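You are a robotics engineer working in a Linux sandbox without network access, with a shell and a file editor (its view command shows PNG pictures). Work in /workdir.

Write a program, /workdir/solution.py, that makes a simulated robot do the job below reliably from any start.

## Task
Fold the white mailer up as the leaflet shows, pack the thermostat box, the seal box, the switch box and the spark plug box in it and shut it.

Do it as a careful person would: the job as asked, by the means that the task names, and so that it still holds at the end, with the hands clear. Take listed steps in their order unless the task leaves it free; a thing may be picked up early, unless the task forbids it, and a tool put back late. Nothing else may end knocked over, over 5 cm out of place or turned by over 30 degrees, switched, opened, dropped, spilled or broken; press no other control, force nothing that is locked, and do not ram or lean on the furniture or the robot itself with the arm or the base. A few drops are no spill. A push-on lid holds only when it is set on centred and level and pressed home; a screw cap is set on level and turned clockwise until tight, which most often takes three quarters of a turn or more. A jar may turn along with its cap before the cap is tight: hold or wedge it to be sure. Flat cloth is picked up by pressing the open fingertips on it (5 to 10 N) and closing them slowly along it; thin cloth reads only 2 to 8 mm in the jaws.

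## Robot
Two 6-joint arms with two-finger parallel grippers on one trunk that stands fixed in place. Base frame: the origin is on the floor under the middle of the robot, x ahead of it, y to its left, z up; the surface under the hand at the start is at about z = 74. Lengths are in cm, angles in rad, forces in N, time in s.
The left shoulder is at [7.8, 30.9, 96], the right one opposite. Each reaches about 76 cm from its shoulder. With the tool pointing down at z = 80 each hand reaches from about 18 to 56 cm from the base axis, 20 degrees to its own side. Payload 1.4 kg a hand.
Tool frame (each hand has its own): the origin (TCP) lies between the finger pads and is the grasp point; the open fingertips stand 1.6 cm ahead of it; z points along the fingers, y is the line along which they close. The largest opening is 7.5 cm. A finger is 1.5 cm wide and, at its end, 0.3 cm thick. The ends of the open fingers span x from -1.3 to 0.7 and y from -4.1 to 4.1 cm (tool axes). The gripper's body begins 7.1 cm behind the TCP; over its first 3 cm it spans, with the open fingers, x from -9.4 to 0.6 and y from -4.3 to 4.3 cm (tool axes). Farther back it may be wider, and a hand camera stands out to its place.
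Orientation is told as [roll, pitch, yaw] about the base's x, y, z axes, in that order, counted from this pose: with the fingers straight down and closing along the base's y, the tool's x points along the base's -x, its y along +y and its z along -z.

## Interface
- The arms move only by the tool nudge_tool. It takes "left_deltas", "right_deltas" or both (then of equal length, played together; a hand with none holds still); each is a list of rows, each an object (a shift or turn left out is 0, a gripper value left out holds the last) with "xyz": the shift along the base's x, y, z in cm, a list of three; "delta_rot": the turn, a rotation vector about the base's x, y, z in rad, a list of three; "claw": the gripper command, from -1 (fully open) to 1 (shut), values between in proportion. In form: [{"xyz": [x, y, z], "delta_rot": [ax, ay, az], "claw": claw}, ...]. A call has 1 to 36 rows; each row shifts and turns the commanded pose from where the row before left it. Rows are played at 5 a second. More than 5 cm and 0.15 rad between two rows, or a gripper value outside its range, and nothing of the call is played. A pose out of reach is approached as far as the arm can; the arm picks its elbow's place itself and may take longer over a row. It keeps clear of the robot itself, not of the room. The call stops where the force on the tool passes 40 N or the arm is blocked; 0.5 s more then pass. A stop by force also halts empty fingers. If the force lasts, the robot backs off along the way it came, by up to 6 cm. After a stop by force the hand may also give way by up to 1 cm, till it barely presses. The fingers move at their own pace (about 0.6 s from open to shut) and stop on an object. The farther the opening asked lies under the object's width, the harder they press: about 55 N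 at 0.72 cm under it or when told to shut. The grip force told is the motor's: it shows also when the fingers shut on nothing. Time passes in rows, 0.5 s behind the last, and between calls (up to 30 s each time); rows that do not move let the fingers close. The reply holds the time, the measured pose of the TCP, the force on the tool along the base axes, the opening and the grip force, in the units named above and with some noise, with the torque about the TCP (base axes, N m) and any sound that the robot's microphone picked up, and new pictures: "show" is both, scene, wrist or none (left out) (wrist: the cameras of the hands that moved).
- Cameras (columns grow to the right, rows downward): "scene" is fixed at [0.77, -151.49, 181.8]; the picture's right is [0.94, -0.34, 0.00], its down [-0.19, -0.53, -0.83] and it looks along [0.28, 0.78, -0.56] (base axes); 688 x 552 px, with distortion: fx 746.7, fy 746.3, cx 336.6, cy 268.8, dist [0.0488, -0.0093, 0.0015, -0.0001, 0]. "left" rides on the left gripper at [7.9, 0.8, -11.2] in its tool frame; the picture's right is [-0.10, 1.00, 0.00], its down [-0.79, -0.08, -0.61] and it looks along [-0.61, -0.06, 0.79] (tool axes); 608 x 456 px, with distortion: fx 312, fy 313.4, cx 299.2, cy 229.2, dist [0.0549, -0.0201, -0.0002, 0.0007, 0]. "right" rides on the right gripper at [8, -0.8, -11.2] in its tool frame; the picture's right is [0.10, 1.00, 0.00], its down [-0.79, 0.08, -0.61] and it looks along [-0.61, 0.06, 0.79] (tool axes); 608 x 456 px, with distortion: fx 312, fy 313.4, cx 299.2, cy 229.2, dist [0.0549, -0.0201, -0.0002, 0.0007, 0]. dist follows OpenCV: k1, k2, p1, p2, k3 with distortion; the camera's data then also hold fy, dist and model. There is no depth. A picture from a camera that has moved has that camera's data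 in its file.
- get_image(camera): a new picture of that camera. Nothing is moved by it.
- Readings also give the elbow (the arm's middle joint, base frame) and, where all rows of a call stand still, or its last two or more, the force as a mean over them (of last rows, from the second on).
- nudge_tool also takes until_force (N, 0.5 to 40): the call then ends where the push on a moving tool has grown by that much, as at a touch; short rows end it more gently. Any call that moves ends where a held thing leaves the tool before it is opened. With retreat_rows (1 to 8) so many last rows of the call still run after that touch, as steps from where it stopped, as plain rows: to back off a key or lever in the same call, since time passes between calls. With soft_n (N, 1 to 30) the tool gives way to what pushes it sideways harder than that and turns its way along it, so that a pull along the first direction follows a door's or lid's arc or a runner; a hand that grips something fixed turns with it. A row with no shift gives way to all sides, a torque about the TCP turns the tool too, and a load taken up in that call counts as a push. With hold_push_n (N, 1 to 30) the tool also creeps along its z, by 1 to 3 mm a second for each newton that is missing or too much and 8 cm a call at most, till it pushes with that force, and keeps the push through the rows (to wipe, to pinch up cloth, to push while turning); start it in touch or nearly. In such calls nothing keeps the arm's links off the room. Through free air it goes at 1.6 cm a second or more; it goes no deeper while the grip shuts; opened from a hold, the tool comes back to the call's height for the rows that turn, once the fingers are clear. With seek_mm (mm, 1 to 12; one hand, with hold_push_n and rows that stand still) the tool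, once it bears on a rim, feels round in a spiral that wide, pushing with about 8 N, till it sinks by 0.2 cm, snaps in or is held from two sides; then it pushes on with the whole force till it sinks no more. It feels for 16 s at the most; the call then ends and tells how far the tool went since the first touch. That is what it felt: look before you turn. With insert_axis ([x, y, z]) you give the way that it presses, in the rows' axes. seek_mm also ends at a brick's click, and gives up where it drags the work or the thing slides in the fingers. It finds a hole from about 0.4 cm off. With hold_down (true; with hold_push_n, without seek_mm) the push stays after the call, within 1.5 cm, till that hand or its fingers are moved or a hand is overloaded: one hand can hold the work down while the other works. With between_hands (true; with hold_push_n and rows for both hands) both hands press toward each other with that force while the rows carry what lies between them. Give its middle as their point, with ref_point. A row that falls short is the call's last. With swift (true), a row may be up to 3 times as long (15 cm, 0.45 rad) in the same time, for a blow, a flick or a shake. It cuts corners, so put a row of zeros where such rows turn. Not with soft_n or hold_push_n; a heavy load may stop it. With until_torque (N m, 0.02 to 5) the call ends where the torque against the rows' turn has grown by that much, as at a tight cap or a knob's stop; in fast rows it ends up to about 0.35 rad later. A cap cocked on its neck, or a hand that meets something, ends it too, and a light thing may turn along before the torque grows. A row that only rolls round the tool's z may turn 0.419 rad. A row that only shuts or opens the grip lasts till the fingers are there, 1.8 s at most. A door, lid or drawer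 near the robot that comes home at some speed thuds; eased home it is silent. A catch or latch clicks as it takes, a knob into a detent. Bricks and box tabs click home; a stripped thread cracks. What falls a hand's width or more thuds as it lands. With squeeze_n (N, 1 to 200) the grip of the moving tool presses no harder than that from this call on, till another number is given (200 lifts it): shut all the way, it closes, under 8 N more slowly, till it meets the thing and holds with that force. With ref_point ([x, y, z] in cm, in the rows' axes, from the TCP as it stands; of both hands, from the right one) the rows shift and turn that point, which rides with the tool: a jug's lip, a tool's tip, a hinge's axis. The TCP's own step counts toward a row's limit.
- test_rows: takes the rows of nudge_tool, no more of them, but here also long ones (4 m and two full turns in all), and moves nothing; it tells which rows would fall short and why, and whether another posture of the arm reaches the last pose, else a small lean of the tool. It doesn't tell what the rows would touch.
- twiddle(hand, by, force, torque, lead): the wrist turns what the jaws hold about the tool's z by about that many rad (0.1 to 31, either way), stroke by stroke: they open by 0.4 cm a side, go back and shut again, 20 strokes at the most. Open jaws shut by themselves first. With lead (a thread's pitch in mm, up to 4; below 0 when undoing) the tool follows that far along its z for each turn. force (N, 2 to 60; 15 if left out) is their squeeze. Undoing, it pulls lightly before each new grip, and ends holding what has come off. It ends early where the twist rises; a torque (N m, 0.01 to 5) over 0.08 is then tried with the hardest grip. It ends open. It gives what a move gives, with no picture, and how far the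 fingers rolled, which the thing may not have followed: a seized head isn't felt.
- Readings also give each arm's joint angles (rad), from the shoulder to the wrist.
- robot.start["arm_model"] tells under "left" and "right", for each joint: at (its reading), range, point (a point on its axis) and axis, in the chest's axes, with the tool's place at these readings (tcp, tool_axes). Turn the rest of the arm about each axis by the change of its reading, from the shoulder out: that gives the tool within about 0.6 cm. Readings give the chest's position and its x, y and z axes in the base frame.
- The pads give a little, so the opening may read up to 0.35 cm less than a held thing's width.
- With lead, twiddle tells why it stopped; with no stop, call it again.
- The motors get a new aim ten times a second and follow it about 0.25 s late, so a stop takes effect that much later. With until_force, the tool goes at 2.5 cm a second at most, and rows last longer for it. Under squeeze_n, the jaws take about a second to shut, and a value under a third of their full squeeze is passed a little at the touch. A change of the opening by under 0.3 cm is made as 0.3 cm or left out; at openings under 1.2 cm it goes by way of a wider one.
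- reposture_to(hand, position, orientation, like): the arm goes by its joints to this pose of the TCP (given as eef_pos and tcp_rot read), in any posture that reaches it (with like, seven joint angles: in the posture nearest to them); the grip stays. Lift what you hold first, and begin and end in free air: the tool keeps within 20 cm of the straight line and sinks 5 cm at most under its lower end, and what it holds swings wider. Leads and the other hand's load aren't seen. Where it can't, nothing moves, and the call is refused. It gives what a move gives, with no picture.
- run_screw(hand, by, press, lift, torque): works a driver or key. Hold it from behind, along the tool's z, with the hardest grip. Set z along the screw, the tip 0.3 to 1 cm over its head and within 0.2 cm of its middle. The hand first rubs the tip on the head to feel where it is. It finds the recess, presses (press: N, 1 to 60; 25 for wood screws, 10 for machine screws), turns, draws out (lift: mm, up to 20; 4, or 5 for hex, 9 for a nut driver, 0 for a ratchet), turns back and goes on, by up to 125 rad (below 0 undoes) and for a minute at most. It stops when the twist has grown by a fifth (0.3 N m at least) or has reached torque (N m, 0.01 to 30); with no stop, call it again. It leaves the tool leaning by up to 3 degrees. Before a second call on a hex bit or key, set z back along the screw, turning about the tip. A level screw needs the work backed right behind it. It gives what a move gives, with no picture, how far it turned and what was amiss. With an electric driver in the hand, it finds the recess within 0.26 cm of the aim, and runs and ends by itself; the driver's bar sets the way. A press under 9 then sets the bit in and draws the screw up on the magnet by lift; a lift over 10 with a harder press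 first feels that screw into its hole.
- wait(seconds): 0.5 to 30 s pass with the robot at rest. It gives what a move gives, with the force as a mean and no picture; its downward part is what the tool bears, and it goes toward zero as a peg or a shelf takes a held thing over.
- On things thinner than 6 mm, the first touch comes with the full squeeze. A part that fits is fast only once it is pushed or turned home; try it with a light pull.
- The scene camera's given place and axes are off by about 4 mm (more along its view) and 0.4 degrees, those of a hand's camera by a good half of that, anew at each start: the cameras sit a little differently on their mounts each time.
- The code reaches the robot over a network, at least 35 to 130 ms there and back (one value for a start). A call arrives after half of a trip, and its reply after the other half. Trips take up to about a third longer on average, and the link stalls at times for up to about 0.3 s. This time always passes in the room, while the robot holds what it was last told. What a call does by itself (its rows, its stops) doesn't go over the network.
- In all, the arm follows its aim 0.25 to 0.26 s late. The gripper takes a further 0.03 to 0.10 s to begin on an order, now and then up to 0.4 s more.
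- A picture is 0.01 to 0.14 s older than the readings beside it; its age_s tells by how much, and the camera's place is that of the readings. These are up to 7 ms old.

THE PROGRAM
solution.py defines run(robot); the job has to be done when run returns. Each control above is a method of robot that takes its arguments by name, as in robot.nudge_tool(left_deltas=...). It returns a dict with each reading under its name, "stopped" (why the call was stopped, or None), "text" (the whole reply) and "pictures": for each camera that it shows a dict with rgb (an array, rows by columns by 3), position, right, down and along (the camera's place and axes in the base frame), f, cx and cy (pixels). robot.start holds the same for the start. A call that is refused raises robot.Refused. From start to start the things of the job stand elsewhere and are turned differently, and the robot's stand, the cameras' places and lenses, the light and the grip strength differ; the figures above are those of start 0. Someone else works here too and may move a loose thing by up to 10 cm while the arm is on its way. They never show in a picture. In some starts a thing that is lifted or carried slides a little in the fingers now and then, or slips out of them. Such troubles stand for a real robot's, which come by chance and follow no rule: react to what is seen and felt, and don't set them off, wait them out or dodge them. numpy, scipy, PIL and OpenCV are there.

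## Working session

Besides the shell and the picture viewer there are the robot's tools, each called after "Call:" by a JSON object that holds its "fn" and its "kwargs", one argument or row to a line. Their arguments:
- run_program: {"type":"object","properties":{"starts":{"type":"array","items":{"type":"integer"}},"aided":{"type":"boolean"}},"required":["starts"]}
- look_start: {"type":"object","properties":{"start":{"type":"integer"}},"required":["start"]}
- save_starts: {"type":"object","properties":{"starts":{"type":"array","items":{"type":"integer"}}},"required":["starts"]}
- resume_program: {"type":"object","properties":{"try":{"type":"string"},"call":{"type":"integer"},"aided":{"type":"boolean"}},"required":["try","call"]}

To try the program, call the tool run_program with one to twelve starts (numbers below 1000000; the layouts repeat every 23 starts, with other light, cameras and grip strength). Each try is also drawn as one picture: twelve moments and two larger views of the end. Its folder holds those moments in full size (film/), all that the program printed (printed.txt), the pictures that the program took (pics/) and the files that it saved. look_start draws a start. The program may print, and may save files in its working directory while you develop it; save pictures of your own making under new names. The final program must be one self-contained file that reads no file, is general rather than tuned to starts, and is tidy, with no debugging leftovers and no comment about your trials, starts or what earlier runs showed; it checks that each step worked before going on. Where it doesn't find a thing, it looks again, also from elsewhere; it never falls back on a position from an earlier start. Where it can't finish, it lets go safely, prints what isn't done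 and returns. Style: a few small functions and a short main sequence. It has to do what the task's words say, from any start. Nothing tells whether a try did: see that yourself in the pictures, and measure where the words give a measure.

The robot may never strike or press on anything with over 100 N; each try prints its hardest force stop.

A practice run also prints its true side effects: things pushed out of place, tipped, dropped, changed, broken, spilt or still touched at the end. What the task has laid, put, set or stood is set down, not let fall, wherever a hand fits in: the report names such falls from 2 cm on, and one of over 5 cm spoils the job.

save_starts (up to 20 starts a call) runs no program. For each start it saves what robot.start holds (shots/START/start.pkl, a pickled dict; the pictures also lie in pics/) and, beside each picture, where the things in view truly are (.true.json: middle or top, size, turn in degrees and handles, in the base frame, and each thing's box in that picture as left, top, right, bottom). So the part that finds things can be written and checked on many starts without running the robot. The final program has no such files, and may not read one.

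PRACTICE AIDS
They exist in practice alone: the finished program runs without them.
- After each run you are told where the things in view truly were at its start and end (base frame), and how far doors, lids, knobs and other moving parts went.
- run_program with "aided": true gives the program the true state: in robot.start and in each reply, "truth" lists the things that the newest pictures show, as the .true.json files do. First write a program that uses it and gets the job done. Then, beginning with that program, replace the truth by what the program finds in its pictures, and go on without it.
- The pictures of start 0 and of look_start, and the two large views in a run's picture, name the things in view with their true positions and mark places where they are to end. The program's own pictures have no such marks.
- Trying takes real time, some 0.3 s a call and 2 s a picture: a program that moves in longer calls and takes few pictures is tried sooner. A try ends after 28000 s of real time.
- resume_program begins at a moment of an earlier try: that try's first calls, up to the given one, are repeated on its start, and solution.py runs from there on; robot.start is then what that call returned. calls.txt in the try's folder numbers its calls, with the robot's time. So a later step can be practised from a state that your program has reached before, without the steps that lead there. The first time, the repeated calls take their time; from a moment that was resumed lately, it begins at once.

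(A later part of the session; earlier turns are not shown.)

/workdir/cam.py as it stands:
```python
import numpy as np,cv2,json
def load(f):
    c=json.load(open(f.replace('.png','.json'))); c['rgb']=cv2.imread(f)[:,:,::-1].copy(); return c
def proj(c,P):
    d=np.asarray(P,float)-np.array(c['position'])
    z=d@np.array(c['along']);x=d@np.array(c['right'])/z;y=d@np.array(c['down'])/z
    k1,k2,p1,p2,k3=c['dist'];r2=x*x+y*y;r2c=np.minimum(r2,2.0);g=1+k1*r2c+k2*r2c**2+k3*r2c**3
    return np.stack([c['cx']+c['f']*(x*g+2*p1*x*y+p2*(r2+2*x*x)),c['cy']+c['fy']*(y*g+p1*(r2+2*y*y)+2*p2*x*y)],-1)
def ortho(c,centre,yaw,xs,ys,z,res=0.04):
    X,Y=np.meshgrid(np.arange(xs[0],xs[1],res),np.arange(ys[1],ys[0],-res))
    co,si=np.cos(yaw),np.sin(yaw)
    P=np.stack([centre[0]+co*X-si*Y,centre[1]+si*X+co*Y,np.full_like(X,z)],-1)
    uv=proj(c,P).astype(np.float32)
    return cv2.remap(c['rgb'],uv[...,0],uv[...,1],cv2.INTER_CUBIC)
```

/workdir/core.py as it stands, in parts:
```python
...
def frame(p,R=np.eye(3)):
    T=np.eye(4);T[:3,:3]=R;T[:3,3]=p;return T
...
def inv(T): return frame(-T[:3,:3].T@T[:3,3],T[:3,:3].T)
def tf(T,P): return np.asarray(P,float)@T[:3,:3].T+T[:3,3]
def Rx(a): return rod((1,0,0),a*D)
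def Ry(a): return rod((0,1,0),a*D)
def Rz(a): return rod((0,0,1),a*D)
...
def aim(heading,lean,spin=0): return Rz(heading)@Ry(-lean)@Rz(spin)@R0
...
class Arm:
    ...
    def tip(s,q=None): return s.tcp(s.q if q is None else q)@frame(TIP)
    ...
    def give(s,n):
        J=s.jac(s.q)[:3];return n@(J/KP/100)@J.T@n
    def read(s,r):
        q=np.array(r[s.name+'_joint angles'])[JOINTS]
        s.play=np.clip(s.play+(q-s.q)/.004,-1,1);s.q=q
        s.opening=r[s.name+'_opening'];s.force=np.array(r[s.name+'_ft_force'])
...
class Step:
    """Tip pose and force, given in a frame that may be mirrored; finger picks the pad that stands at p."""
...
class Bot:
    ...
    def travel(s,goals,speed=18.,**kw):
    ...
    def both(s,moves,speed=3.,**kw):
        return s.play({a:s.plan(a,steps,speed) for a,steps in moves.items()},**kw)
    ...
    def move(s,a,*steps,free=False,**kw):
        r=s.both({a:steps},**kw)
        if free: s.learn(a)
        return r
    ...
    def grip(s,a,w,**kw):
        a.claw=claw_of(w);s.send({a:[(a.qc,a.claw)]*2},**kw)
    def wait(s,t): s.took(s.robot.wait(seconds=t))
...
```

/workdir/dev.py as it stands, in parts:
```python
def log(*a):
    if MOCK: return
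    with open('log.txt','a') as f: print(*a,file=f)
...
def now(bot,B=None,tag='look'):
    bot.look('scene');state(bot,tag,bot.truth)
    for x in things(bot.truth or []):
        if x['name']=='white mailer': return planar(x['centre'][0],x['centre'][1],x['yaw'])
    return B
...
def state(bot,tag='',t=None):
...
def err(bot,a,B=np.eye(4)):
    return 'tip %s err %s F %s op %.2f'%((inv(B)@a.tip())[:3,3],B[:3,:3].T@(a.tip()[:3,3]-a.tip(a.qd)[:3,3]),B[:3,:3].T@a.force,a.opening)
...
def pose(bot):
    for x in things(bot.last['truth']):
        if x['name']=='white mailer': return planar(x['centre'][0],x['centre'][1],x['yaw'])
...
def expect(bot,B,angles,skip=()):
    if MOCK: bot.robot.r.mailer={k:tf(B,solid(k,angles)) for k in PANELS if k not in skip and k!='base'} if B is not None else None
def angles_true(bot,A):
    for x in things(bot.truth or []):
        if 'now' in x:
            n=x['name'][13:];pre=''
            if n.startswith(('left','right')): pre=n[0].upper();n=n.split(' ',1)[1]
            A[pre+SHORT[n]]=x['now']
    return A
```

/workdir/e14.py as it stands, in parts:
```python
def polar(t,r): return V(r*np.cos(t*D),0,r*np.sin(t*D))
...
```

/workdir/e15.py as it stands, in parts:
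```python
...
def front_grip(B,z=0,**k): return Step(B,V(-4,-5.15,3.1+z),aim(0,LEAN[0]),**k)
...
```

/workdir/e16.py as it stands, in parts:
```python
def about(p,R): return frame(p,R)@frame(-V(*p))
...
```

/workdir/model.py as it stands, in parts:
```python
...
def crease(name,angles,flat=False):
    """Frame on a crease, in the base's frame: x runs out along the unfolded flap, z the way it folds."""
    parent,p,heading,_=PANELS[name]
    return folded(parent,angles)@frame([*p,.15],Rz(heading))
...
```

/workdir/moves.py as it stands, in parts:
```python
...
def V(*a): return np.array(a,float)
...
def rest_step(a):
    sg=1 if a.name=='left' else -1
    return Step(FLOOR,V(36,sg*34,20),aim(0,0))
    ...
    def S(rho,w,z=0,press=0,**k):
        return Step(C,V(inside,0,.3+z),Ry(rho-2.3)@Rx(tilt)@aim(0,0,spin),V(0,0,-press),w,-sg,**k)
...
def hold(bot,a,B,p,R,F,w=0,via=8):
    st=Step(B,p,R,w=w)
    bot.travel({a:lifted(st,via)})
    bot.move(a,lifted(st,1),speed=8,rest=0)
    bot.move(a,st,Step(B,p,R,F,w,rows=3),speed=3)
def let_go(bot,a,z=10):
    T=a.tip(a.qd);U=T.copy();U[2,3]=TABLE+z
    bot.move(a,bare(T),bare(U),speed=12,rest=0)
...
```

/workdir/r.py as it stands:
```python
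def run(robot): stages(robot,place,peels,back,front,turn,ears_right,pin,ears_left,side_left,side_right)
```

```bash
cd /workdir && sed -n '/^def side(/,/^def upright/p' runs/035_start9/solution.py | cut -c1-260; cat runs/035_start9/log.txt | sed 's/tilt 0//;s/, 74\.[12]//;s/  */ /g' | cut -c1-200 | head -24; grep -A14 "# back" runs/031_start9/log.txt | cut -c1-170
```

```text
def side(bot,a,h,B,A):
    """roll the +x side wall; h holds the front wall"""
    C=B@crease('Ro',A)@frame([0,-1,0]);expect(bot,B,A,('F','Ro','Rt','Ri'))
    def tool(lean,tilt): return Rx(tilt)@aim(180,lean,-90)
    bot.travel({a:Step(C,V(17,0,7),tool(58,12),w=0)})
    bot.move(h,front_grip(B),front_grip(B@about((-8.8,5.15,0),Rx(-7)@Ry(-4))),speed=6);state(bot,'lifted')
    bot.move(a,Step(C,V(15,0,.5),tool(58,12)),Step(C,V(10.6,0,.5),tool(58,12)),speed=8,free=True);state(bot,'under')
    bot.both({h:[front_grip(B,0),front_grip(B,F=V(0,0,-18),rows=3)],a:[Step(C,V(10.6,0,2.5),tool(58,12))]},speed=5);state(bot,'down')
    if 'truth' in bot.last: B=pose(bot)@np.diag([np.sign(np.linalg.det(B)),1,1,1]);C=B@crease('Ro',A)@frame([0,-1,0])
    def at(p,lean,w,F=(0,0,0),tilt=30): return Step(C,p,tool(lean,tilt),F,w=w,finger=1)
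    def go(tag,*steps,**kw): bot.move(a,*steps,rest=0,**kw);state(bot,'%s %.2f %s'%(tag,a.opening,err(bot,a,C)))
    go('up',*[at(polar(t,10.4-u*2.5)-polar(t+90,.4),58-28*u,3.4*u*u,polar(t+90,1),12+18*u) for u,t in zip(np.linspace(0,1,6),np.linspace(25,92,6))],speed=10)
    top=V(0,0,5.81)
    for ts in ((110,130,150),(170,185,195)):
        go('top',*[at(top+polar(t,2.1)-polar(t+90,np.interp(t,(90,180),(.4,.3))),np.interp(t,(90,195),(30,15)),3.3,polar(t+90,3.5)) for t in ts],speed=4)
    go('down',at(V(-2.15,0,4.2),10,3,V(1,0,-4)),speed=4)
    go('down',at(V(-2,0,3),5,2.5,V(0,0,-4)),speed=4)
    go('down',at(V(-1.5,0,2.2),2,1.75,V(0,0,-6)),speed=3,squeeze_n=15)
    go('down',at(V(-1.1,0,1.6),0,1.3,V(0,0,-8)),speed=3)
    go('down',at(V(-.8,0,1.2),0,.7,V(0,0,-12)),speed=3)
    bot.grip(a,0,squeeze_n=15);state(bot,'pinch %.2f %s'%(a.opening,err(bot,a,C)))
    for x,P in ((-.34,20),(-.34,0)):
        bot.move(a,Step(C,V(x,0,1.5),tool(0,30),V(0,0,-P),rows=3));state(bot,'wiggle %.2f %s'%(a.opening,err(bot,a,C)))
    bot.grip(a,3,squeeze_n=200);state(bot,'open')
    bot.move(a,Step(C,V(-.34,-2,8),tool(4,30)),Step(C,V(12,-3,12),tool(4,30)),speed=10);state(bot,'away')
def upright(bot,L,R,S):
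# side_left
lifted t=342 [41.0, -0.4, 75.4] yaw -91.0 tilt 8 B=80 F=88 Lfe=86 Rbe=83 Rfe=83 Ro=4
under t=344 [40.9, -0.5, 75.4] yaw -91.0 tilt 8 B=80 F=88 Lbe=87 Lfe=86 Rbe=83 Rfe=83 Ro=4
down t=347 [40.4, -0.7] yaw -90.0 B=80 F=90 Lbe=87 Lfe=86 Li=6 Lo=12 Lt=7 Rbe=83 Rfe=83
up 3.37 tip [1.17 0.18 7.79] err [-0.38 -0.17 0.62] F [ 1. 3.4 -1.1] op 3.37 t=350 [40.4, -0.7] yaw -90.0 F=90 Lbe=90 Lfe=90 Li=5 Lo=90 Lt=7 Lw=2 Rbe=83 Rfe=83
top 3.37 tip [-0.35 0.22 6.77] err [-0.21 -0.13 0.02] F [ 3.8 -2.2 3.4] op 3.37 t=352 [40.4, -0.7] yaw -90.0 F=90 Lbe=90 Lfe=90 Li=12 Lo=90 Lt=46 Lw=2 Rbe=83 Rfe=83
top 3.38 tip [-0.66 0.11 5.45] err [-0.15 -0.1 0.26] F [ 1.6 -2.7 5. ] op 3.38 t=353 [40.4, -0.7] yaw -90.0 F=90 Lbe=90 Lfe=90 Li=31 Lo=90 Lt=66 Lw=2 Rbe=83 Rfe=83
down 2.99 tip [-0.68 0.06 3.85] err [-0.01 -0.07 -0.13] F [ 0.5 -1.3 3.5] op 2.99 t=354 [40.4, -0.7] yaw -90.0 B=81 F=90 Lbe=90 Lfe=90 Li=76 Lo=90 Lt=67 Lw=2 Rbe=83 Rfe=83
down 2.41 tip [-0.92 -0.47 2.37] err [-0.17 -0.52 -0.54] F [ 0.9 -0.9 2.3] op 2.41 t=356 [40.4, -0.7] yaw -90.0 B=81 F=90 Lbe=89 Lfe=90 Li=92 Lo=90 Lt=66 Lw=2 Rbe=83 Rfe=83
down 1.91 tip [-0.44 -1.11 1.07] err [ 0.19 -1.12 -1.1 ] F [ 0.5 -1. 2.6] op 1.91 t=357 [40.4, -0.7] yaw -90.0 B=81 F=90 Lbe=89 Lfe=89 Li=104 Lo=89 Lt=68 Rbe=83 Rfe=83
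down 1.35 tip [-0.36 -0.96 0.71] err [ 0.09 -0.95 -0.89] F [1.6 0.1 5.4] op 1.35 t=358 [40.4, -0.7] yaw -90.0 B=81 F=90 Lbe=90 Lfe=90 Li=108 Lo=90 Lt=68 Rbe=83 Rfe=83
down 0.88 tip [-0.27 -0.96 0.62] err [ 0.18 -0.95 -0.58] F [-1. 0.5 12. ] op 0.88 t=359 [40.4, -0.7] yaw -90.0 B=81 F=90 Lbe=90 Lfe=90 Li=111 Lo=90 Lt=69 Rbe=83 Rfe=83
pinch 0.88 tip [-0.27 -0.96 0.62] err [ 0.18 -0.95 -0.58] F [-0.2 1.3 12.9] op 0.88 t=360 [40.4, -0.7] yaw -90.0 B=81 F=90 Lbe=90 Lfe=90 Li=111 Lo=90 Lt=69 Rbe=83 Rfe=83
wiggle 0.90 tip [-0.02 -1.29 0.45] err [ 0.39 -1.22 -1. ] F [-3.3 5.8 11.9] op 0.90 t=361 [40.3, -0.7] yaw -90.0 B=81 F=89 Lbe=90 Lfe=90 Li=111 Lo=90 Lt=69 Rbe=83 Rfe=83
wiggle 0.90 tip [-0.28 -0.92 0.68] err [ 0.14 -0.79 -0.75] F [-3.5 2.5 -5.2] op 0.90 t=362 [40.3, -0.7] yaw -90.0 B=81 F=89 Lbe=90 Lfe=90 Li=111 Lo=90 Lt=69 Rbe=83 Rfe=83
open t=364 [40.3, -0.7] yaw -90.0 B=81 F=89 Lbe=89 Lfe=89 Li=103 Lo=89 Lt=60 Lw=2 Rbe=83 Rfe=83
away t=366 [40.3, -0.7] yaw -90.0 B=80 F=89 Lfe=86 Li=64 Lt=39 Rbe=83 Rfe=83
look t=366 [40.3, -0.7] yaw -90.0 B=80 F=89 Lfe=86 Li=64 Lt=39 Rbe=83 Rfe=83
CHECKPOINT side_left 203
# side_right
grip 0.25
look t=380 [40.5, -0.7] yaw -91.0 B=79 F=88 Lbe=87 Lfe=86 Li=64 Lo=45 Lt=39 Lw=1 Rfe=83
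lifted t=386 [40.8, -0.6, 75.2] yaw -92.0 tilt 8 B=78 F=88 Lbe=87 Lfe=86 Li=64 Lo=45 Lt=39 Rfe=83
 >> ['stops so far: 1, the hardest at 40 N', 'stopped in row 8 (right hand): the force on the tool passed its limit at 40 N (the readings are from after the stop); the commanded pose is now the measur
# back
under tip [20.08  0.08 -0.06] err [ 0.31  0.02 -0.31] F [ 4.59 -1.25 -2.2 ] op 0.00 t=150 [39.0, 3.2, 74.1] yaw -7.0 tilt 0 F=19 T=16
raised         t=155 [39.0, 3.3, 74.1] yaw -7.0 tilt 0 B=81 F=19 Lid=11 T=22
under tip [4.43 0.19 1.44] err [-0.04  0.17  0.57] F [ 0.95 -0.39  1.5 ] op 0.00 t=159 [39.0, 3.3, 74.1] yaw -7.0 tilt 0 B=45 F=19 Lid=1
  l goal 58 at 56 r 4.8 y 0.1 load 15 t=161 [39.0, 3.3, 74.1] yaw -7.0 tilt 0 B=58 F=19 T=17
  l goal 84 at 83 r 4.7 y 0.2 load 16 t=162 [39.0, 3.3, 74.1] yaw -7.0 tilt 0 B=82 F=19
  l goal 111 at 112 r 5.1 y -0.1 load 15 t=163 [39.0, 3.3, 74.1] yaw -7.0 tilt 0 B=108 F=19
  l goal 140 at 138 r 4.7 y -0.1 load 17 t=164 [39.0, 3.3, 74.1] yaw -7.0 tilt 0 B=133 F=19
  l goal 150 at 143 r 4.8 y -0.1 load 27 t=166 [39.0, 3.3, 74.1] yaw -7.0 tilt 0 B=136 F=19 Lbe=-3 Lid=-2 Rbe=-3
  l goal 150 at 144 r 4.8 y -0.1 load 36 t=167 [39.0, 3.3, 74.1] yaw -7.0 tilt 0 B=138 F=19 Lbe=-6 Lid=-4 Rbe=-6
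  l goal 150 at 146 r 4.7 y -0.0 load 41 t=168 [39.0, 3.3, 74.1] yaw -7.0 tilt 0 B=139 F=19 Lbe=-8 Lid=-5 Rbe=-8
  l goal 150 at 146 r 4.7 y -0.0 load 47 t=169 [39.0, 3.3, 74.1] yaw -7.0 tilt 0 B=139 F=19 Lbe=-9 Lid=-6 Rbe=-9
  l goal 150 at 147 r 4.7 y 0.0 load 50 t=170 [39.0, 3.3, 74.1] yaw -7.0 tilt 0 B=140 F=19 Lbe=-10 Lid=-7 Rbe=-10
  l goal 150 at 148 r 4.7 y -0.0 load 53 t=171 [39.0, 3.3, 74.1] yaw -7.0 tilt 0 B=140 F=19 Lbe=-11 Lid=-8 Rbe=-11
held           t=175 [39.0, 3.3, 74.1] yaw -7.0 tilt 0 B=141 F=19 Lbe=-12 Lid=-8 Rbe=-12
```

View /workdir/runs/036_start9/film/07_340s.png

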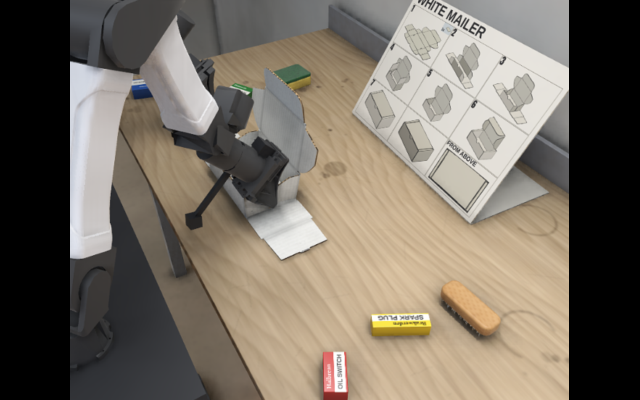

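```bash
cd /workdir && cat > e17.py <<'EOF'
def sweep(bot,a,C,r,start,end,tool,load,most,dwell=3,bias=0):
    """Push a flap round its crease; the push grows while the fingertip lags."""
    goal=start;a.load=load
    for _ in range(16):
        p=tf(inv(C),a.tip()[:3,3]);at=start if goal==start else (np.arctan2(p[2],p[0])/D+90)%360-90+np.arctan2(.45,r)/D
        if goal>start:
            n=C[:3,:3]@polar(at+90,1);a.load=float(np.clip(a.load+.7*(goal-at)*D*r*r/a.give(n),0,most))
            state(bot,'  %s goal %.0f at %.0f r %.1f y %.1f load %.0f'%(a.name[0],goal,at,np.hypot(p[0],p[2]),p[1],a.load))
        if at>end-2.5: break
        last,goal=goal,min(end,max(goal,at+28))
        bot.move(a,*[Step(C,polar(t,r)-polar(t+90,.45),tool(t),along=polar(t+90+bias-.5*(last-at),1/r)) for t in np.linspace(last,goal,4)[1:]],speed=8,rest=0)
    else: log('short sweep')
    if dwell: bot.wait(dwell);state(bot,'held')
def back(bot,L,R,S):
    B=S['B'];expect(bot,B,S['A'],('T','Lid','B','Lw','Rw','Lbe','Rbe'))
    hold(bot,R,B,V(0,-1.5,.3),aim(80,40,-90),V(0,4,-21),via=7)
    B=pose(bot) if 'truth' in bot.last else B
    C=B@frame([0,5.15,.15],Rz(90))
    tool=lambda t:aim(193,np.interp(t,(90,150),(58,42)),90)
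    bot.travel({L:Step(C,V(24,0,7),tool(0),w=0)})
    bot.move(L,Step(C,V(22.5,0,1),tool(0)),Step(C,V(22,0,.35),tool(0)),speed=8,free=True)
    bot.move(L,Step(C,V(19.8,0,.35),tool(0)));state(bot,'under '+err(bot,L,C))
    bot.move(L,*[Step(C,polar(t,r),tool(0)) for t,r in zip(np.linspace(5,92,12),np.linspace(19.8,18.4,12))],speed=12);state(bot,'raised')
    bot.move(L,*[Step(C,polar(t,r),tool(0)) for t,r in ((75,19),(55,19.5),(35,18),(12,12))],Step(C,V(4.7,0,.8),tool(0)),speed=12);state(bot,'under '+err(bot,L,C))
    sweep(bot,L,C,4.6,30,134,tool,14,40,dwell=0)
    bot.move(R,Step(B,V(0,-1.5,.3),aim(80,40,-90)),Step(B,V(0,-3,1.8),aim(80,40,-90)),Step(B,V(0,-12,5),aim(80,40,-90)),Step(B,V(0,-17,7),aim(80,40,-90)),speed=12,rest=0);state(bot,'holder gone')
    sweep(bot,L,C,4.6,134,163,tool,L.load,80,bias=15)
    bot.move(L,*[Step(C,polar(t,5),tool(t)) for t in (150,130,110,90,65)],Step(C,V(14,0,3),tool(0)),Step(C,V(24,0,8),tool(0)),speed=8,rest=0);state(bot,'back')
    let_go(bot,R,10);let_go(bot,L,14);S['A']['B']=88;expect(bot,B,S['A'],('F',))
    bot.travel({a:rest_step(a) for a in (L,R)})
    S['B']=now(bot,B);angles_true(bot,S['A'])
def upright(bot,a,B):
    R_=aim(168,55);expect(bot,None,{})
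    bot.travel({a:Step(B,V(18,8,10),R_)})
    bot.move(a,*[Step(B,V(x,y,11),R_) for x,y in ((17,14),(11.3,14),(11.3,4))],speed=10);state(bot,'pushed')
    bot.move(a,*[Step(B,V(x,y,11),R_) for x,y in ((11.3,8),(18,8))],speed=10);state(bot,'left')
def upright_right(bot,L,R,S):
    upright(bot,R,S['B']);S['B']=now(bot,S['B']);angles_true(bot,S['A'])
def side(bot,a,h,B,A):
    """roll the +x side wall; h holds the front wall"""
    C=B@crease('Ro',A)@frame([0,-1,0]);expect(bot,B,A,('F','Ro','Rt','Ri'))
    def tool(lean,tilt): return Rx(tilt)@aim(180,lean,-90)
    bot.travel({a:Step(C,V(17,0,7),tool(58,12),w=0)})
    bot.move(h,front_grip(B),front_grip(B@about((-8.8,5.15,0),Rx(-5)@Ry(-5))),speed=6);state(bot,'lifted')
    bot.move(a,Step(C,V(15,0,1.2),tool(58,12)),Step(C,V(10.6,0,.8),tool(58,12)),speed=7,free=True);state(bot,'under')
    bot.both({h:[front_grip(B,0),front_grip(B,F=V(0,0,-18),rows=3)],a:[Step(C,V(10.6,0,2.5),tool(58,12))]},speed=5);state(bot,'down')
    if 'truth' in bot.last: B=pose(bot)@np.diag([np.sign(np.linalg.det(B)),1,1,1]);C=B@crease('Ro',A)@frame([0,-1,0])
    def at(p,lean,w,F=(0,0,0),tilt=30): return Step(C,p,tool(lean,tilt),F,w=w,finger=1)
    def go(tag,*steps,**kw): bot.move(a,*steps,rest=0,**kw);state(bot,'%s %.2f %s'%(tag,a.opening,err(bot,a,C)))
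    go('up',*[at(polar(t,10.4-u*2.5)-polar(t+90,.4),58-28*u,3.4*u*u,polar(t+90,1),12+18*u) for u,t in zip(np.linspace(0,1,6),np.linspace(25,92,6))],speed=10)
    top=V(0,0,5.81)
    for ts in ((110,130,150),(170,185,195)):
        go('top',*[at(top+polar(t,2.1)-polar(t+90,np.interp(t,(90,180),(.4,.3))),np.interp(t,(90,195),(30,15)),3.3,polar(t+90,3.5)) for t in ts],speed=4)
    go('down',at(V(-2.15,0,4.2),10,3,V(1,0,-4)),speed=4)
    go('down',at(V(-2,0,3),5,2.5,V(0,0,-2)),speed=4)
    go('down',at(V(-1.5,0,2.4),2,1.75,V(0,0,-2)),speed=3,squeeze_n=15)
    go('down',at(V(-1.1,0,2),0,1.3,V(0,0,-4)),speed=3)
    go('down',at(V(-.8,0,1.5),0,.7,V(0,0,-6)),speed=3)
    bot.grip(a,0,squeeze_n=15);state(bot,'pinch %.2f %s'%(a.opening,err(bot,a,C)))
    bot.move(a,Step(C,V(-.34,0,1.5),tool(0,30),rows=3))
    bot.grip(a,3,squeeze_n=200);state(bot,'open')
    bot.move(a,Step(C,V(-.34,-2,9),tool(4,30)),Step(C,V(-.34,-3,14),tool(4,30)),Step(C,V(12,-3,14),tool(4,30)),speed=10);state(bot,'away')
def side_right(bot,L,R,S):
    side(bot,R,L,S['B'],S['A']);S['B']=now(bot,S['B']);angles_true(bot,S['A'])
EOF
echo "def run(robot): stages(robot,place,peels,back,front,turn,ears_right,upright_right,side_right)" > r.py
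CK=runs/031_start9/ck_peels.pkl ./mk moves.py e14.py e15.py e16.py e17.py r.py
```

```text
call 76
   MOCK unreachable left [42.53 33.5  90.6 ] [-0.43  0.86  1.22  1.5   0.65 -0.51]
time 167.8 calls 77
```

Call:
{"fn": "resume_program", "kwargs": {
  "try": "031_start9",
  "call": 76,
  "aided": true
}}

```text
start 9: the program ran to its end; ended at 314 s after 89 calls; force stops 0; side effects: parcel front is still touched; picture: runs/037_start9/film.png
truly, at the start (base frame, cm): white mailer middle [39.4, -4.5, 74.1], turned -91.0 degrees; thermostat box middle [35.1, 28.5, 75.3], turned 165.0 degrees; white mailer inside top [39.8, -4.5, 74.3], turned -91.0 degrees; seal box middle [52.8, 32.2, 74.9], turned -61.0 degrees; switch box middle [40.7, -30.8, 75.3], turned 60.0 degrees; spark plug box middle [45.7, -41.7, 75.1], turned 151.0 degrees; white mailer right front ear middle [31.3, -15.0, 74.1], turned to -0.0 degrees (shut 90.0, open 0.0); white mailer front wall middle [31.4, -4.3, 74.1], turned to 0.0 degrees (shut 90.0, open 0.0); white mailer right outer wall middle [39.2, -16.2, 74.1], turned to -0.0 degrees (shut 90.0, open 0.0); white mailer right wall top middle [39.1, -19.4, 74.1], turned to -0.0 degrees (shut 90.0, open 0.0); white mailer right inner wall middle [39.0, -22.6, 74.1], turned to -0.0 degrees (shut 90.0, open 0.0); white mailer right back ear middle [47.1, -15.4, 74.1], turned to 0.0 degrees (shut 90.0, open 0.0); white mailer back wall middle [47.5, -4.7, 74.1], turned to -0.0 degrees (shut 90.0, open 0.0); white mailer left front ear middle [31.8, 6.5, 74.1], turned to -0.0 degrees (shut 90.0, open 0.0); white mailer left outer wall middle [39.7, 7.3, 74.1], turned to -0.0 degrees (shut 90.0, open 0.0); white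 mailer left wall top middle [39.8, 10.5, 74.1], turned to -0.0 degrees (shut 90.0, open 0.0)
truly, at the end (base frame, cm): white mailer middle [40.6, -0.4, 74.2], turned -90.0 degrees; thermostat box middle [33.0, 45.2, 75.3], turned 165.0 degrees; white mailer inside top [41.0, -0.4, 74.3], turned -90.0 degrees; seal box middle [52.8, 32.2, 74.9], turned -61.0 degrees; switch box middle [32.9, -43.9, 75.3], turned 60.0 degrees; spark plug box middle [45.7, -41.7, 75.1], turned 151.0 degrees; white mailer front wall middle [35.5, -0.4, 77.0], turned to 89.7 degrees (shut 90.0, open 0.0); white mailer left front ear middle [35.1, 10.3, 76.9], turned to -7.7 degrees (shut 90.0, open 0.0); white mailer left outer wall middle [40.6, 11.4, 74.2], turned to 0.8 degrees (shut 90.0, open 0.0); white mailer left wall top middle [40.6, 14.6, 74.2], turned to 0.2 degrees (shut 90.0, open 0.0); white mailer back wall middle [47.5, -0.3, 76.5], turned to 53.4 degrees (shut 90.0, open 0.0); white mailer left back ear middle [47.4, 10.4, 76.4], turned to 0.1 degrees (shut 90.0, open 0.0); white mailer right front ear middle [37.7, -8.9, 76.9], turned to 88.3 degrees (shut 90.0, open 0.0); white mailer right inner wall middle [40.7, -10.7, 81.2], turned to 62.3 degrees (shut 90.0, open 0.0); white mailer right wall top middle [40.7, -12.8, 79.1], turned to 25.9 degrees (shut 90.0, open 0.0); white mailer left inner wall middle [40.6, 17.8, 74.3], turned to 0.0 degrees (shut 90.0, open 0.0)
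truly, parts that move: white mailer right front ear turns from 90 (shut) to 0 (open) degrees: -0 at the start, -21.9 to 154.8 on the way, 88.3 at the end; white mailer front wall turns from 90 (shut) to 0 (open) degrees: 0 at the start, 0 to 144.3 on the way, 89.7 at the end; white mailer right outer wall turns from 90 (shut) to 0 (open) degrees: -0 at the start, -0 to 91.1 on the way, 88.9 at the end; white mailer right wall top turns from 90 (shut) to 0 (open) degrees: -0 at the start, -0 to 54.5 on the way, 25.9 at the end; white mailer right inner wall turns from 90 (shut) to 0 (open) degrees: -0 at the start, -0 to 105.7 on the way, 62.3 at the end; white mailer right back ear turns from 90 (shut) to 0 (open) degrees: 0 at the start, -4.8 to 142.4 on the way, 89.8 at the end; white mailer back wall turns from 90 (shut) to 0 (open) degrees: -0 at the start, -0 to 126.2 on the way, 53.4 at the end; white mailer left front ear turns from 90 (shut) to 0 (open) degrees: -0 at the start, -21.9 to 0.1 on the way, -7.7 at the end
```

```bash
cd /workdir && ./v1 back front; ./v1 ears_right | grep -v " goal "
```

```text
# back
under tip [20.08 0.08 -0.06] err [0.31 0.02 -0.31] F [3.42 -2.4 -1.4] op 0.00 [39.0, 3.2] yaw -7.0 F=19 T=16
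raised [39.0, 3.3] yaw -7.0 B=81 Lid=11 T=22
under tip [4.36 0.26 1.35] err [-0.12 0.25 0.51] F [0.57 -0.53 0.6] op 0.00 B=45 Lid=1
 l goal 58 at 56 r 4.8 y 0.0 load 15 B=58 T=17
 l goal 84 at 82 r 4.7 y 0.1 load 17 B=82 
 l goal 110 at 112 r 5.1 y -0.1 load 14 B=109 
 l goal 134 at 132 r 4.8 y -0.2 load 18 B=126 
holder gone [38.3, -1.8] yaw -7.0 B=68 
 l goal 162 at 176 r 3.5 y 0.5 load 7 [38.2, -2.3] yaw -7.0 B=66 
held [38.2, -2.5] yaw -7.0 
back [38.0, -3.2] yaw -5.0 B=61 
look B=61 F=19 T=17
CHECKPOINT back 96
# ears_right
held 
back Rfe=88
held 
back Rbe=81 
look B=49 F=89 Lfe=-8 Rbe=81 Rfe=88
CHECKPOINT ears_right 144
# upright_right
pushed 
left 
look B=49 F=89 Lfe=-8 Rbe=81 Rfe=88
CHECKPOINT upright_right 148
# side_right
lifted [40.7, -0.4, 75.2] yaw -90.0 tilt 6 Lo=3 
under [40.7, -0.2, 75.2] yaw -90.0 tilt 6 Ro=1
down [40.6, -0.4] yaw -90.0 Ri=6 Ro=11 Rt=6
up 3.35 tip [1.15 0.19 7.69] err [-0.43 -0.16 0.53] F [0.9 2.6 0.] op 3.35 Rbe=91 Rfe=90 Ri=6 Ro=90 Rt=8
top 3.35 tip [-0.3 0.31 6.63] err [-0.17 -0.02 -0.04] F [5.2 -3.1 4.9] op 3.35 Rbe=96 Ri=12 Rt=54
top 3.37 tip [-0.38 0.3 6.09] err [0.13 0.08 0.9] F [6.2 -5.8 12.8] op 3.37 Rfe=105 Ri=50 Rt=45
down 3.10 tip [-1.37 0.71 5.27] err [-0.7 0.58 1.3] F [2.6 -5.1 12.9] op 3.10 Rbe=92 Rfe=98 Ri=86 Rt=29
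down 2.74 tip [-1.38 0.83 5.19] err [-0.62 0.77 2.28] F [7.8 -8.7 19.5] op 2.74 Rfe=106 Ri=100 Rt=20
down 2.74 tip [-1.4 0.86 5.13] err [-0.77 0.84 2.75] F [8.1 -10. 22.1] op 2.74 Rfe=110 Ri=102 Rt=19
down 2.74 tip [-1.41 0.84 5.04] err [-0.96 0.84 3.04] F [7.7 -10.1 25.2] op 2.74 B=51 Ri=104 Rt=19
down 2.74 tip [-1.28 0.73 4.67] err [-0.83 0.73 3.17] F [6.2 -9.7 29.3] op 2.74 Ri=104 Rt=19
pinch 2.66 tip [-1.1 0.8 4.5] err [-0.67 0.83 3.01] F [5.6 -10.5 28.] op 2.66 Ri=106 Rt=21
open B=53 Rbe=90 Rfe=89 Ri=97 Rt=29
away Ri=62 Rt=26
look B=53 F=90 Lfe=-8 Rfe=88 Ri=62 Rt=26
CHECKPOINT side_right 165
```

```bash
cd /workdir && python3 - <<'EOF'
s=open('e17.py').read()
s=s.replace("hold(bot,R,B,V(0,-1.5,.3),aim(80,40,-90),V(0,4,-21),via=7)","hold(bot,R,B,V(0,-2.8,.3),aim(80,54,-90),V(0,4,-21),via=7)")
i=s.index("    sweep(bot,L,C,4.6,30,134");j=s.index("    bot.move(L,*[Step(C,polar(t,5),tool(t)) for t in (150")
s=s[:i]+"    sweep(bot,L,C,4.6,30,163,tool,14,80)\n"+s[j:]
open('e17.py','w').write(s)
EOF
CK=runs/031_start9/ck_peels.pkl ./mk moves.py e14.py e15.py e16.py e17.py r.py
```

```text
call 76
   MOCK unreachable left [42.56 33.52 90.61] [-0.43  0.86  1.22  1.5   0.65 -0.51]
time 167.60000000000002 calls 76
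```

Call:
{"fn": "resume_program", "kwargs": {
  "try": "031_start9",
  "call": 76,
  "aided": true
}}

```text
start 9: the program ran to its end; ended at 318 s after 94 calls; force stops 0; side effects: parcel front is still touched; picture: runs/038_start9/film.png
truly, at the start (base frame, cm): white mailer middle [39.4, -4.5, 74.1], turned -91.0 degrees; thermostat box middle [35.1, 28.5, 75.3], turned 165.0 degrees; white mailer inside top [39.8, -4.5, 74.3], turned -91.0 degrees; seal box middle [52.8, 32.2, 74.9], turned -61.0 degrees; switch box middle [40.7, -30.8, 75.3], turned 60.0 degrees; spark plug box middle [45.7, -41.7, 75.1], turned 151.0 degrees; white mailer right front ear middle [31.3, -15.0, 74.1], turned to -0.0 degrees (shut 90.0, open 0.0); white mailer front wall middle [31.4, -4.3, 74.1], turned to 0.0 degrees (shut 90.0, open 0.0); white mailer right outer wall middle [39.2, -16.2, 74.1], turned to -0.0 degrees (shut 90.0, open 0.0); white mailer right wall top middle [39.1, -19.4, 74.1], turned to -0.0 degrees (shut 90.0, open 0.0); white mailer right inner wall middle [39.0, -22.6, 74.1], turned to -0.0 degrees (shut 90.0, open 0.0); white mailer right back ear middle [47.1, -15.4, 74.1], turned to 0.0 degrees (shut 90.0, open 0.0); white mailer back wall middle [47.5, -4.7, 74.1], turned to -0.0 degrees (shut 90.0, open 0.0); white mailer left front ear middle [31.8, 6.5, 74.1], turned to -0.0 degrees (shut 90.0, open 0.0); white mailer left outer wall middle [39.7, 7.3, 74.1], turned to -0.0 degrees (shut 90.0, open 0.0); white mailer left wall top middle [39.8, 10.5, 74.1], turned to -0.0 degrees (shut 90.0, open 0.0)
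truly, at the end (base frame, cm): white mailer middle [40.4, 0.0, 74.2], turned -90.0 degrees; thermostat box middle [33.0, 45.2, 75.3], turned 165.0 degrees; white mailer inside top [40.8, 0.0, 74.3], turned -90.0 degrees; seal box middle [52.8, 32.2, 74.9], turned -61.0 degrees; switch box middle [32.9, -43.9, 75.3], turned 60.0 degrees; spark plug box middle [45.7, -41.7, 75.1], turned 151.0 degrees; white mailer front wall middle [35.3, 0.0, 77.0], turned to 89.4 degrees (shut 90.0, open 0.0); white mailer left front ear middle [35.0, 10.7, 76.9], turned to -6.3 degrees (shut 90.0, open 0.0); white mailer left outer wall middle [40.5, 11.7, 74.2], turned to 0.9 degrees (shut 90.0, open 0.0); white mailer back wall middle [45.6, 0.0, 77.1], turned to 89.9 degrees (shut 90.0, open 0.0); white mailer left wall top middle [40.5, 14.9, 74.2], turned to 0.1 degrees (shut 90.0, open 0.0); white mailer lid middle [45.5, 0.0, 84.9], turned to 1.3 degrees (shut 90.0, open 0.0); white mailer left back ear middle [46.7, 10.4, 76.9], turned to -28.5 degrees (shut 90.0, open 0.0); white mailer left lid wing middle [45.5, 9.8, 85.0], turned to 0.1 degrees (shut 90.0, open 0.0); white mailer right front ear middle [37.5, -8.6, 76.9], turned to 87.6 degrees (shut 90.0, open 0.0); white mailer right inner wall middle [40.4, -16.8, 77.2], turned to -0.1 degrees (shut 90.0, open 0.0)
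truly, parts that move: white mailer right front ear turns from 90 (shut) to 0 (open) degrees: -0 at the start, -19.6 to 153.8 on the way, 87.6 at the end; white mailer front wall turns from 90 (shut) to 0 (open) degrees: 0 at the start, 0 to 143.5 on the way, 89.4 at the end; white mailer right outer wall turns from 90 (shut) to 0 (open) degrees: -0 at the start, -0 to 13.1 on the way, 2.4 at the end; white mailer right wall top turns from 90 (shut) to 0 (open) degrees: -0 at the start, -0 to 100.6 on the way, 50.8 at the end; white mailer right inner wall turns from 90 (shut) to 0 (open) degrees: -0 at the start, -0.1 to 10.4 on the way, -0.1 at the end; white mailer right back ear turns from 90 (shut) to 0 (open) degrees: 0 at the start, -56.6 to 145.8 on the way, 82.9 at the end; white mailer back wall turns from 90 (shut) to 0 (open) degrees: -0 at the start, -0 to 154.3 on the way, 89.9 at the end; white mailer left front ear turns from 90 (shut) to 0 (open) degrees: -0 at the start, -19.6 to -0 on the way, -6.3 at the end
```

```bash
cd /workdir && ./v1 back front; ./v1 ears_right | grep -v " goal "
```

```text
# back
under tip [20.19 -0.03 0.] err [0.42 -0.1 -0.24] F [4.37 -2.79 -1.5] op 0.00 [38.9, 3.1] yaw -7.0 F=19 T=16
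raised B=80 Lid=11 T=22
under tip [4.38 0.09 1.41] err [-0.1 0.08 0.57] F [1. 0.02 1.3] op 0.00 B=45 Lid=1
 l goal 58 at 56 r 4.9 y -0.0 load 15 B=59 T=17
 l goal 84 at 83 r 4.7 y 0.0 load 16 B=82 
 l goal 111 at 112 r 5.0 y -0.2 load 15 B=109 
 l goal 140 at 138 r 4.8 y -0.3 load 18 B=133 
 l goal 163 at 148 r 4.8 y -0.2 load 36 B=141 Lbe=-11 Rbe=-11 
 l goal 163 at 154 r 4.8 y -0.2 load 47 B=146 Lbe=-24 Lid=-1 Rbe=-24 
 l goal 163 at 156 r 4.7 y -0.2 load 55 Lbe=-28 Lid=-3 Rbe=-28 T=15
 l goal 163 at 157 r 4.7 y -0.2 load 61 B=148 Lbe=-32 Lid=-5 Rbe=-32 
 l goal 163 at 160 r 4.7 y -0.1 load 65 B=151 Lbe=-42 Lid=-8 Rbe=-42 T=13
 l goal 163 at 162 r 4.7 y -0.1 load 65 B=154 Lbe=-53 Lid=-12 Rbe=-53 T=11
held Lbe=-57 Rbe=-57 
back B=91 Lbe=-29 Rbe=-29
look B=91 F=19 Lbe=-29 Rbe=-29 T=12
CHECKPOINT back 100
# ears_right
held 
back Rfe=88
held 
back Rbe=83 Rfe=73
look B=77 F=89 Lbe=-29 Rbe=83 Rfe=73
CHECKPOINT ears_right 149
# upright_right
pushed [40.3, -0.2, 74.3] yaw -90.0 tilt 2 B=93 Lid=3 Rw=6
left [40.3, -0.2] yaw -90.0 Lid=1 Rw=1
look B=92 F=89 Lfe=-6 Lid=1 Rbe=83 Rfe=73 Rw=1
CHECKPOINT upright_right 153
# side_right
lifted [40.6, -0.1, 75.3] yaw -90.0 tilt 7 B=90 Lo=4 
under 
down [40.4, 0.0] yaw -90.0 Ri=6 Ro=12 Rt=6
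up 3.37 tip [1.16 0.08 7.38] err [-0.42 -0.27 0.23] F [0.5 2.2 -0.5] op 3.37 Ri=10 Rt=101 
top 3.35 tip [-0.45 -0.86 5.79] err [-0.32 -1.2 -0.88] F [2. -1.7 0.5] op 3.35 Ro=2 Rt=51 
top 3.35 tip [0.84 -1.4 3.5] err [1.35 -1.62 -1.69] F [2.8 -2.9 1.1] op 3.35 Rt=51 
down 3.04 tip [0.7 -1.59 2.38] err [1.37 -1.72 -1.6] F [2.4 -2.5 0.8] op 3.04 Rt=51 
down 2.45 tip [-0.45 -0.86 2.12] err [0.31 -0.92 -0.79] F [2.3 -2.6 0.8] op 2.45 Rfe=77 Rt=51 
down 1.85 tip [-0.32 -0.81 1.65] err [0.31 -0.82 -0.73] F [2.6 -1.6 1.5] op 1.85 Rfe=83 Rt=51 
down 1.40 tip [-0.23 -0.89 1.21] err [0.22 -0.89 -0.79] F [2.9 -2.2 3.4] op 1.40 Rt=51 
down 0.59 tip [-0.09 -0.72 0.72] err [0.33 -0.67 -0.76] F [0.7 0.3 4.] op 0.59 Rfe=86 Rt=51 
pinch 0.25 tip [-0.21 -0.7 0.74] err [0.2 -0.65 -0.75] F [1.3 -0. 6.] op 0.25 Rfe=89 Rt=51 
open Rt=51 
away 
look B=90 F=89 Lfe=-6 Lid=1 Rfe=88
CHECKPOINT side_right 170
```

```bash
cd /workdir && cat >> e17.py <<'EOF'
def tuck_ears(bot,a,B):
    R_=aim(180,55)
    bot.move(a,Step(B,V(14,0,5),R_,w=4),Step(B,V(11.5,0,2.8),R_),speed=12,rest=0)
    bot.move(a,Step(B,V(7,0,2.8),R_),speed=8);state(bot,'ears pushed')
    bot.move(a,Step(B,V(12,0,3.5),R_),speed=10,rest=0);state(bot,'left')
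def side_right(bot,L,R,S):
    tuck_ears(bot,R,S['B'])
    side(bot,R,L,S['B'],S['A']);S['B']=now(bot,S['B']);angles_true(bot,S['A'])
EOF
CK=runs/038_start9/ck_upright_right.pkl ./mk moves.py e14.py e15.py e16.py e17.py r.py
```

```text
call 153
time 33.6 calls 19
```

Call:
{"fn": "resume_program", "kwargs": {
  "try": "038_start9",
  "call": 153,
  "aided": true
}}

```text
start 9: the program ran to its end; ended at 324 s after 20 calls; force stops 0; side effects: parcel front is still touched; picture: runs/039_start9/film.png
truly, at the start (base frame, cm): white mailer middle [39.4, -4.5, 74.1], turned -91.0 degrees; thermostat box middle [35.1, 28.5, 75.3], turned 165.0 degrees; white mailer inside top [39.8, -4.5, 74.3], turned -91.0 degrees; seal box middle [52.8, 32.2, 74.9], turned -61.0 degrees; switch box middle [40.7, -30.8, 75.3], turned 60.0 degrees; spark plug box middle [45.7, -41.7, 75.1], turned 151.0 degrees; white mailer right front ear middle [31.3, -15.0, 74.1], turned to -0.0 degrees (shut 90.0, open 0.0); white mailer front wall middle [31.4, -4.3, 74.1], turned to 0.0 degrees (shut 90.0, open 0.0); white mailer right outer wall middle [39.2, -16.2, 74.1], turned to -0.0 degrees (shut 90.0, open 0.0); white mailer right wall top middle [39.1, -19.4, 74.1], turned to -0.0 degrees (shut 90.0, open 0.0); white mailer right inner wall middle [39.0, -22.6, 74.1], turned to -0.0 degrees (shut 90.0, open 0.0); white mailer right back ear middle [47.1, -15.4, 74.1], turned to 0.0 degrees (shut 90.0, open 0.0); white mailer back wall middle [47.5, -4.7, 74.1], turned to -0.0 degrees (shut 90.0, open 0.0); white mailer left front ear middle [31.8, 6.5, 74.1], turned to -0.0 degrees (shut 90.0, open 0.0); white mailer left outer wall middle [39.7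, 7.3, 74.1], turned to -0.0 degrees (shut 90.0, open 0.0); white mailer left wall top middle [39.8, 10.5, 74.1], turned to -0.0 degrees (shut 90.0, open 0.0)
truly, at the end (base frame, cm): white mailer middle [41.1, 1.2, 74.2], turned -88.0 degrees; thermostat box middle [33.0, 45.2, 75.3], turned 165.0 degrees; white mailer inside top [41.5, 1.2, 74.3], turned -88.0 degrees; seal box middle [52.8, 32.2, 74.9], turned -61.0 degrees; switch box middle [32.9, -43.9, 75.3], turned 60.0 degrees; spark plug box middle [45.7, -41.7, 75.1], turned 151.0 degrees; white mailer front wall middle [35.9, 1.0, 77.0], turned to 87.5 degrees (shut 90.0, open 0.0); white mailer left front ear middle [35.2, 11.7, 76.9], turned to -7.2 degrees (shut 90.0, open 0.0); white mailer left outer wall middle [40.8, 12.9, 74.2], turned to 0.9 degrees (shut 90.0, open 0.0); white mailer back wall middle [46.6, 1.4, 77.1], turned to 84.2 degrees (shut 90.0, open 0.0); white mailer left wall top middle [40.7, 16.2, 74.3], turned to 1.3 degrees (shut 90.0, open 0.0); white mailer right inner wall middle [41.6, -12.8, 81.8], turned to 1.3 degrees (shut 90.0, open 0.0); white mailer left back ear middle [47.2, 11.9, 76.8], turned to -25.0 degrees (shut 90.0, open 0.0); white mailer right front ear middle [38.4, -7.5, 77.0], turned to 87.6 degrees (shut 90.0, open 0.0); white mailer lid middle [47.3, 1.4, 84.9], turned to 1.2 degrees (shut 90.0, open 0.0); white mailer left lid wing middle [47.0, 11.2, 84.9], turned to 0.1 degrees (shut 90.0, open 0.0)
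truly, parts that move: white mailer right front ear turns from 90 (shut) to 0 (open) degrees: -0 at the start, -19.6 to 153.8 on the way, 87.6 at the end; white mailer front wall turns from 90 (shut) to 0 (open) degrees: 0 at the start, 0 to 143.5 on the way, 87.5 at the end; white mailer right outer wall turns from 90 (shut) to 0 (open) degrees: -0 at the start, -0 to 90.6 on the way, 90.6 at the end; white mailer right wall top turns from 90 (shut) to 0 (open) degrees: -0 at the start, -0 to 27.9 on the way, 11.5 at the end; white mailer right inner wall turns from 90 (shut) to 0 (open) degrees: -0 at the start, -0 to 12.8 on the way, 1.3 at the end; white mailer right back ear turns from 90 (shut) to 0 (open) degrees: 0 at the start, -56.6 to 145.8 on the way, 92.8 at the end; white mailer back wall turns from 90 (shut) to 0 (open) degrees: -0 at the start, -0 to 154.3 on the way, 84.2 at the end; white mailer left front ear turns from 90 (shut) to 0 (open) degrees: -0 at the start, -19.6 to -0 on the way, -7.2 at the end
```

```bash
cd /workdir && ./v1 side_right | grep -v " goal "
```

```text
# side_right
ears pushed [40.3, -0.2] yaw -90.0 B=86 F=89 Lfe=-6 Rbe=122 Rfe=126 Rw=1
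left Rbe=83 Rfe=88 
lifted [40.9, -0.2, 76.4] yaw -89.0 tilt 12 F=93 Lfe=-9 Li=2 Lid=1 Lo=8 Lt=2 
under Lt=2 
down [40.8, -0.4, 75.0] yaw -90.0 tilt 6 F=88 Lfe=-7 Lo=6 Lt=1 Ri=2 Ro=5 Rt=2
up 3.35 tip [0.97 0.13 7.59] err [-0.61 -0.22 0.43] F [0. 3.4 -0.4] op 3.35 [40.8, 0.2, 74.5] yaw -90.0 tilt 2 B=84 Lo=2 Lt=1 Rbe=89 Ri=3 Ro=88 Rt=4 
top 3.33 tip [0.62 0.12 6.25] err [0.75 -0.21 -0.42] F [6.6 -3.7 5.9] op 3.33 [40.8, 0.7] yaw -89.0 Lt=1 Rfe=90 Ri=2 Ro=90 Rt=6 
top 3.35 tip [0.98 -1.23 3.61] err [1.49 -1.45 -1.58] F [3.9 -2.1 1.7] op 3.35 Lt=1 Ri=3 Rt=4 
down 3.04 tip [1.47 -1.54 2.37] err [2.14 -1.68 -1.61] F [4.9 -2.4 3.] op 3.04 Lt=1 Ri=5 Rt=8 
down 2.36 tip [1.49 -1.57 2.09] err [2.24 -1.63 -0.81] F [7.3 -5.5 7.2] op 2.36 Lt=1 Rbe=91 Ri=6 Rt=12 
down 1.67 tip [1.48 -1.48 1.93] err [2.1 -1.5 -0.45] F [7.4 -5.3 8.9] op 1.67 Lt=1 Rfe=92 Ri=7 Rt=13 
down 1.31 tip [1.85 -1.74 1.22] err [2.3 -1.75 -0.78] F [7.4 -4.9 7.8] op 1.31 Lt=1 Ri=9 Rt=14 
down 0.74 tip [1.84 -1.96 0.49] err [2.25 -1.91 -0.99] F [5.8 -2.4 9.5] op 0.74 Lt=1 Rfe=94 Ri=10 Rt=15 
pinch 0.00 tip [1.74 -1.97 0.2] err [2.14 -1.93 -1.28] F [4. -0. 7.1] op 0.00 Lt=1 Ri=13 Rt=28 
open [41.1, 1.2] yaw -88.0 Lt=1 Rbe=93 Rfe=98 Ri=4 Rt=17 
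away Li=1 Lt=1 Rfe=88 Ri=1 Rt=12
look B=84 F=88 Lfe=-7 Li=1 Lid=1 Lt=1 Rfe=88 Ri=1 Rt=12
CHECKPOINT side_right 173
```

```bash
cd /workdir && ls runs/039_start9/film; cat crop.py; cut -c1-150 runs/039_start9/calls.txt | tail -21
```

```text
00_136s.png
01_156s.png
02_165s.png
03_189s.png
04_201s.png
05_223s.png
06_236s.png
07_262s.png
08_278s.png
09_306s.png
10_323s.png
11_324s.png
import sys,cv2,numpy as np,json
from cam import *
# usage: crop.py out size files... : crops of scene pictures about a point
out=sys.argv[1];c0=[float(v) for v in sys.argv[2].split(',')];half=float(sys.argv[3]);T=[]
for f in sys.argv[4:]:
    c=load(f);u=proj(c,c0);r=int(half*c['f']/np.linalg.norm(np.array(c0)-c['position']))
    M=np.array([[240/r,0,240-u[0]*240/r],[0,240/r,240-u[1]*240/r]])
    im=cv2.warpAffine(c['rgb'][...,::-1],M,(480,480),flags=cv2.INTER_CUBIC);cv2.putText(im,f.split('/')[-1][:9],(4,16),0,.55,(0,0,255),1);T.append(im)
while len(T)%3 and len(T)>3: T.append(T[0]*0)
n=min(3,len(T));cv2.imwrite(out,np.vstack([np.hstack(T[i:i+n]) for i in range(0,len(T),n)]))
153 288.3 s get_image
154 290.3 s nudge_tool
155 291.8 s nudge_tool
156 292.9 s nudge_tool
157 296.5 s nudge_tool
158 298.9 s nudge_tool
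159 301.5 s nudge_tool
160 303.4 s nudge_tool
161 306.2 s nudge_tool
162 308.0 s nudge_tool
163 309.6 s nudge_tool
164 310.7 s nudge_tool
165 312.4 s nudge_tool
166 313.4 s nudge_tool
167 314.8 s nudge_tool
168 316.2 s nudge_tool
169 317.3 s nudge_tool
170 318.7 s nudge_tool
171 319.9 s nudge_tool
172 323.4 s nudge_tool
173 323.5 s get_image
```

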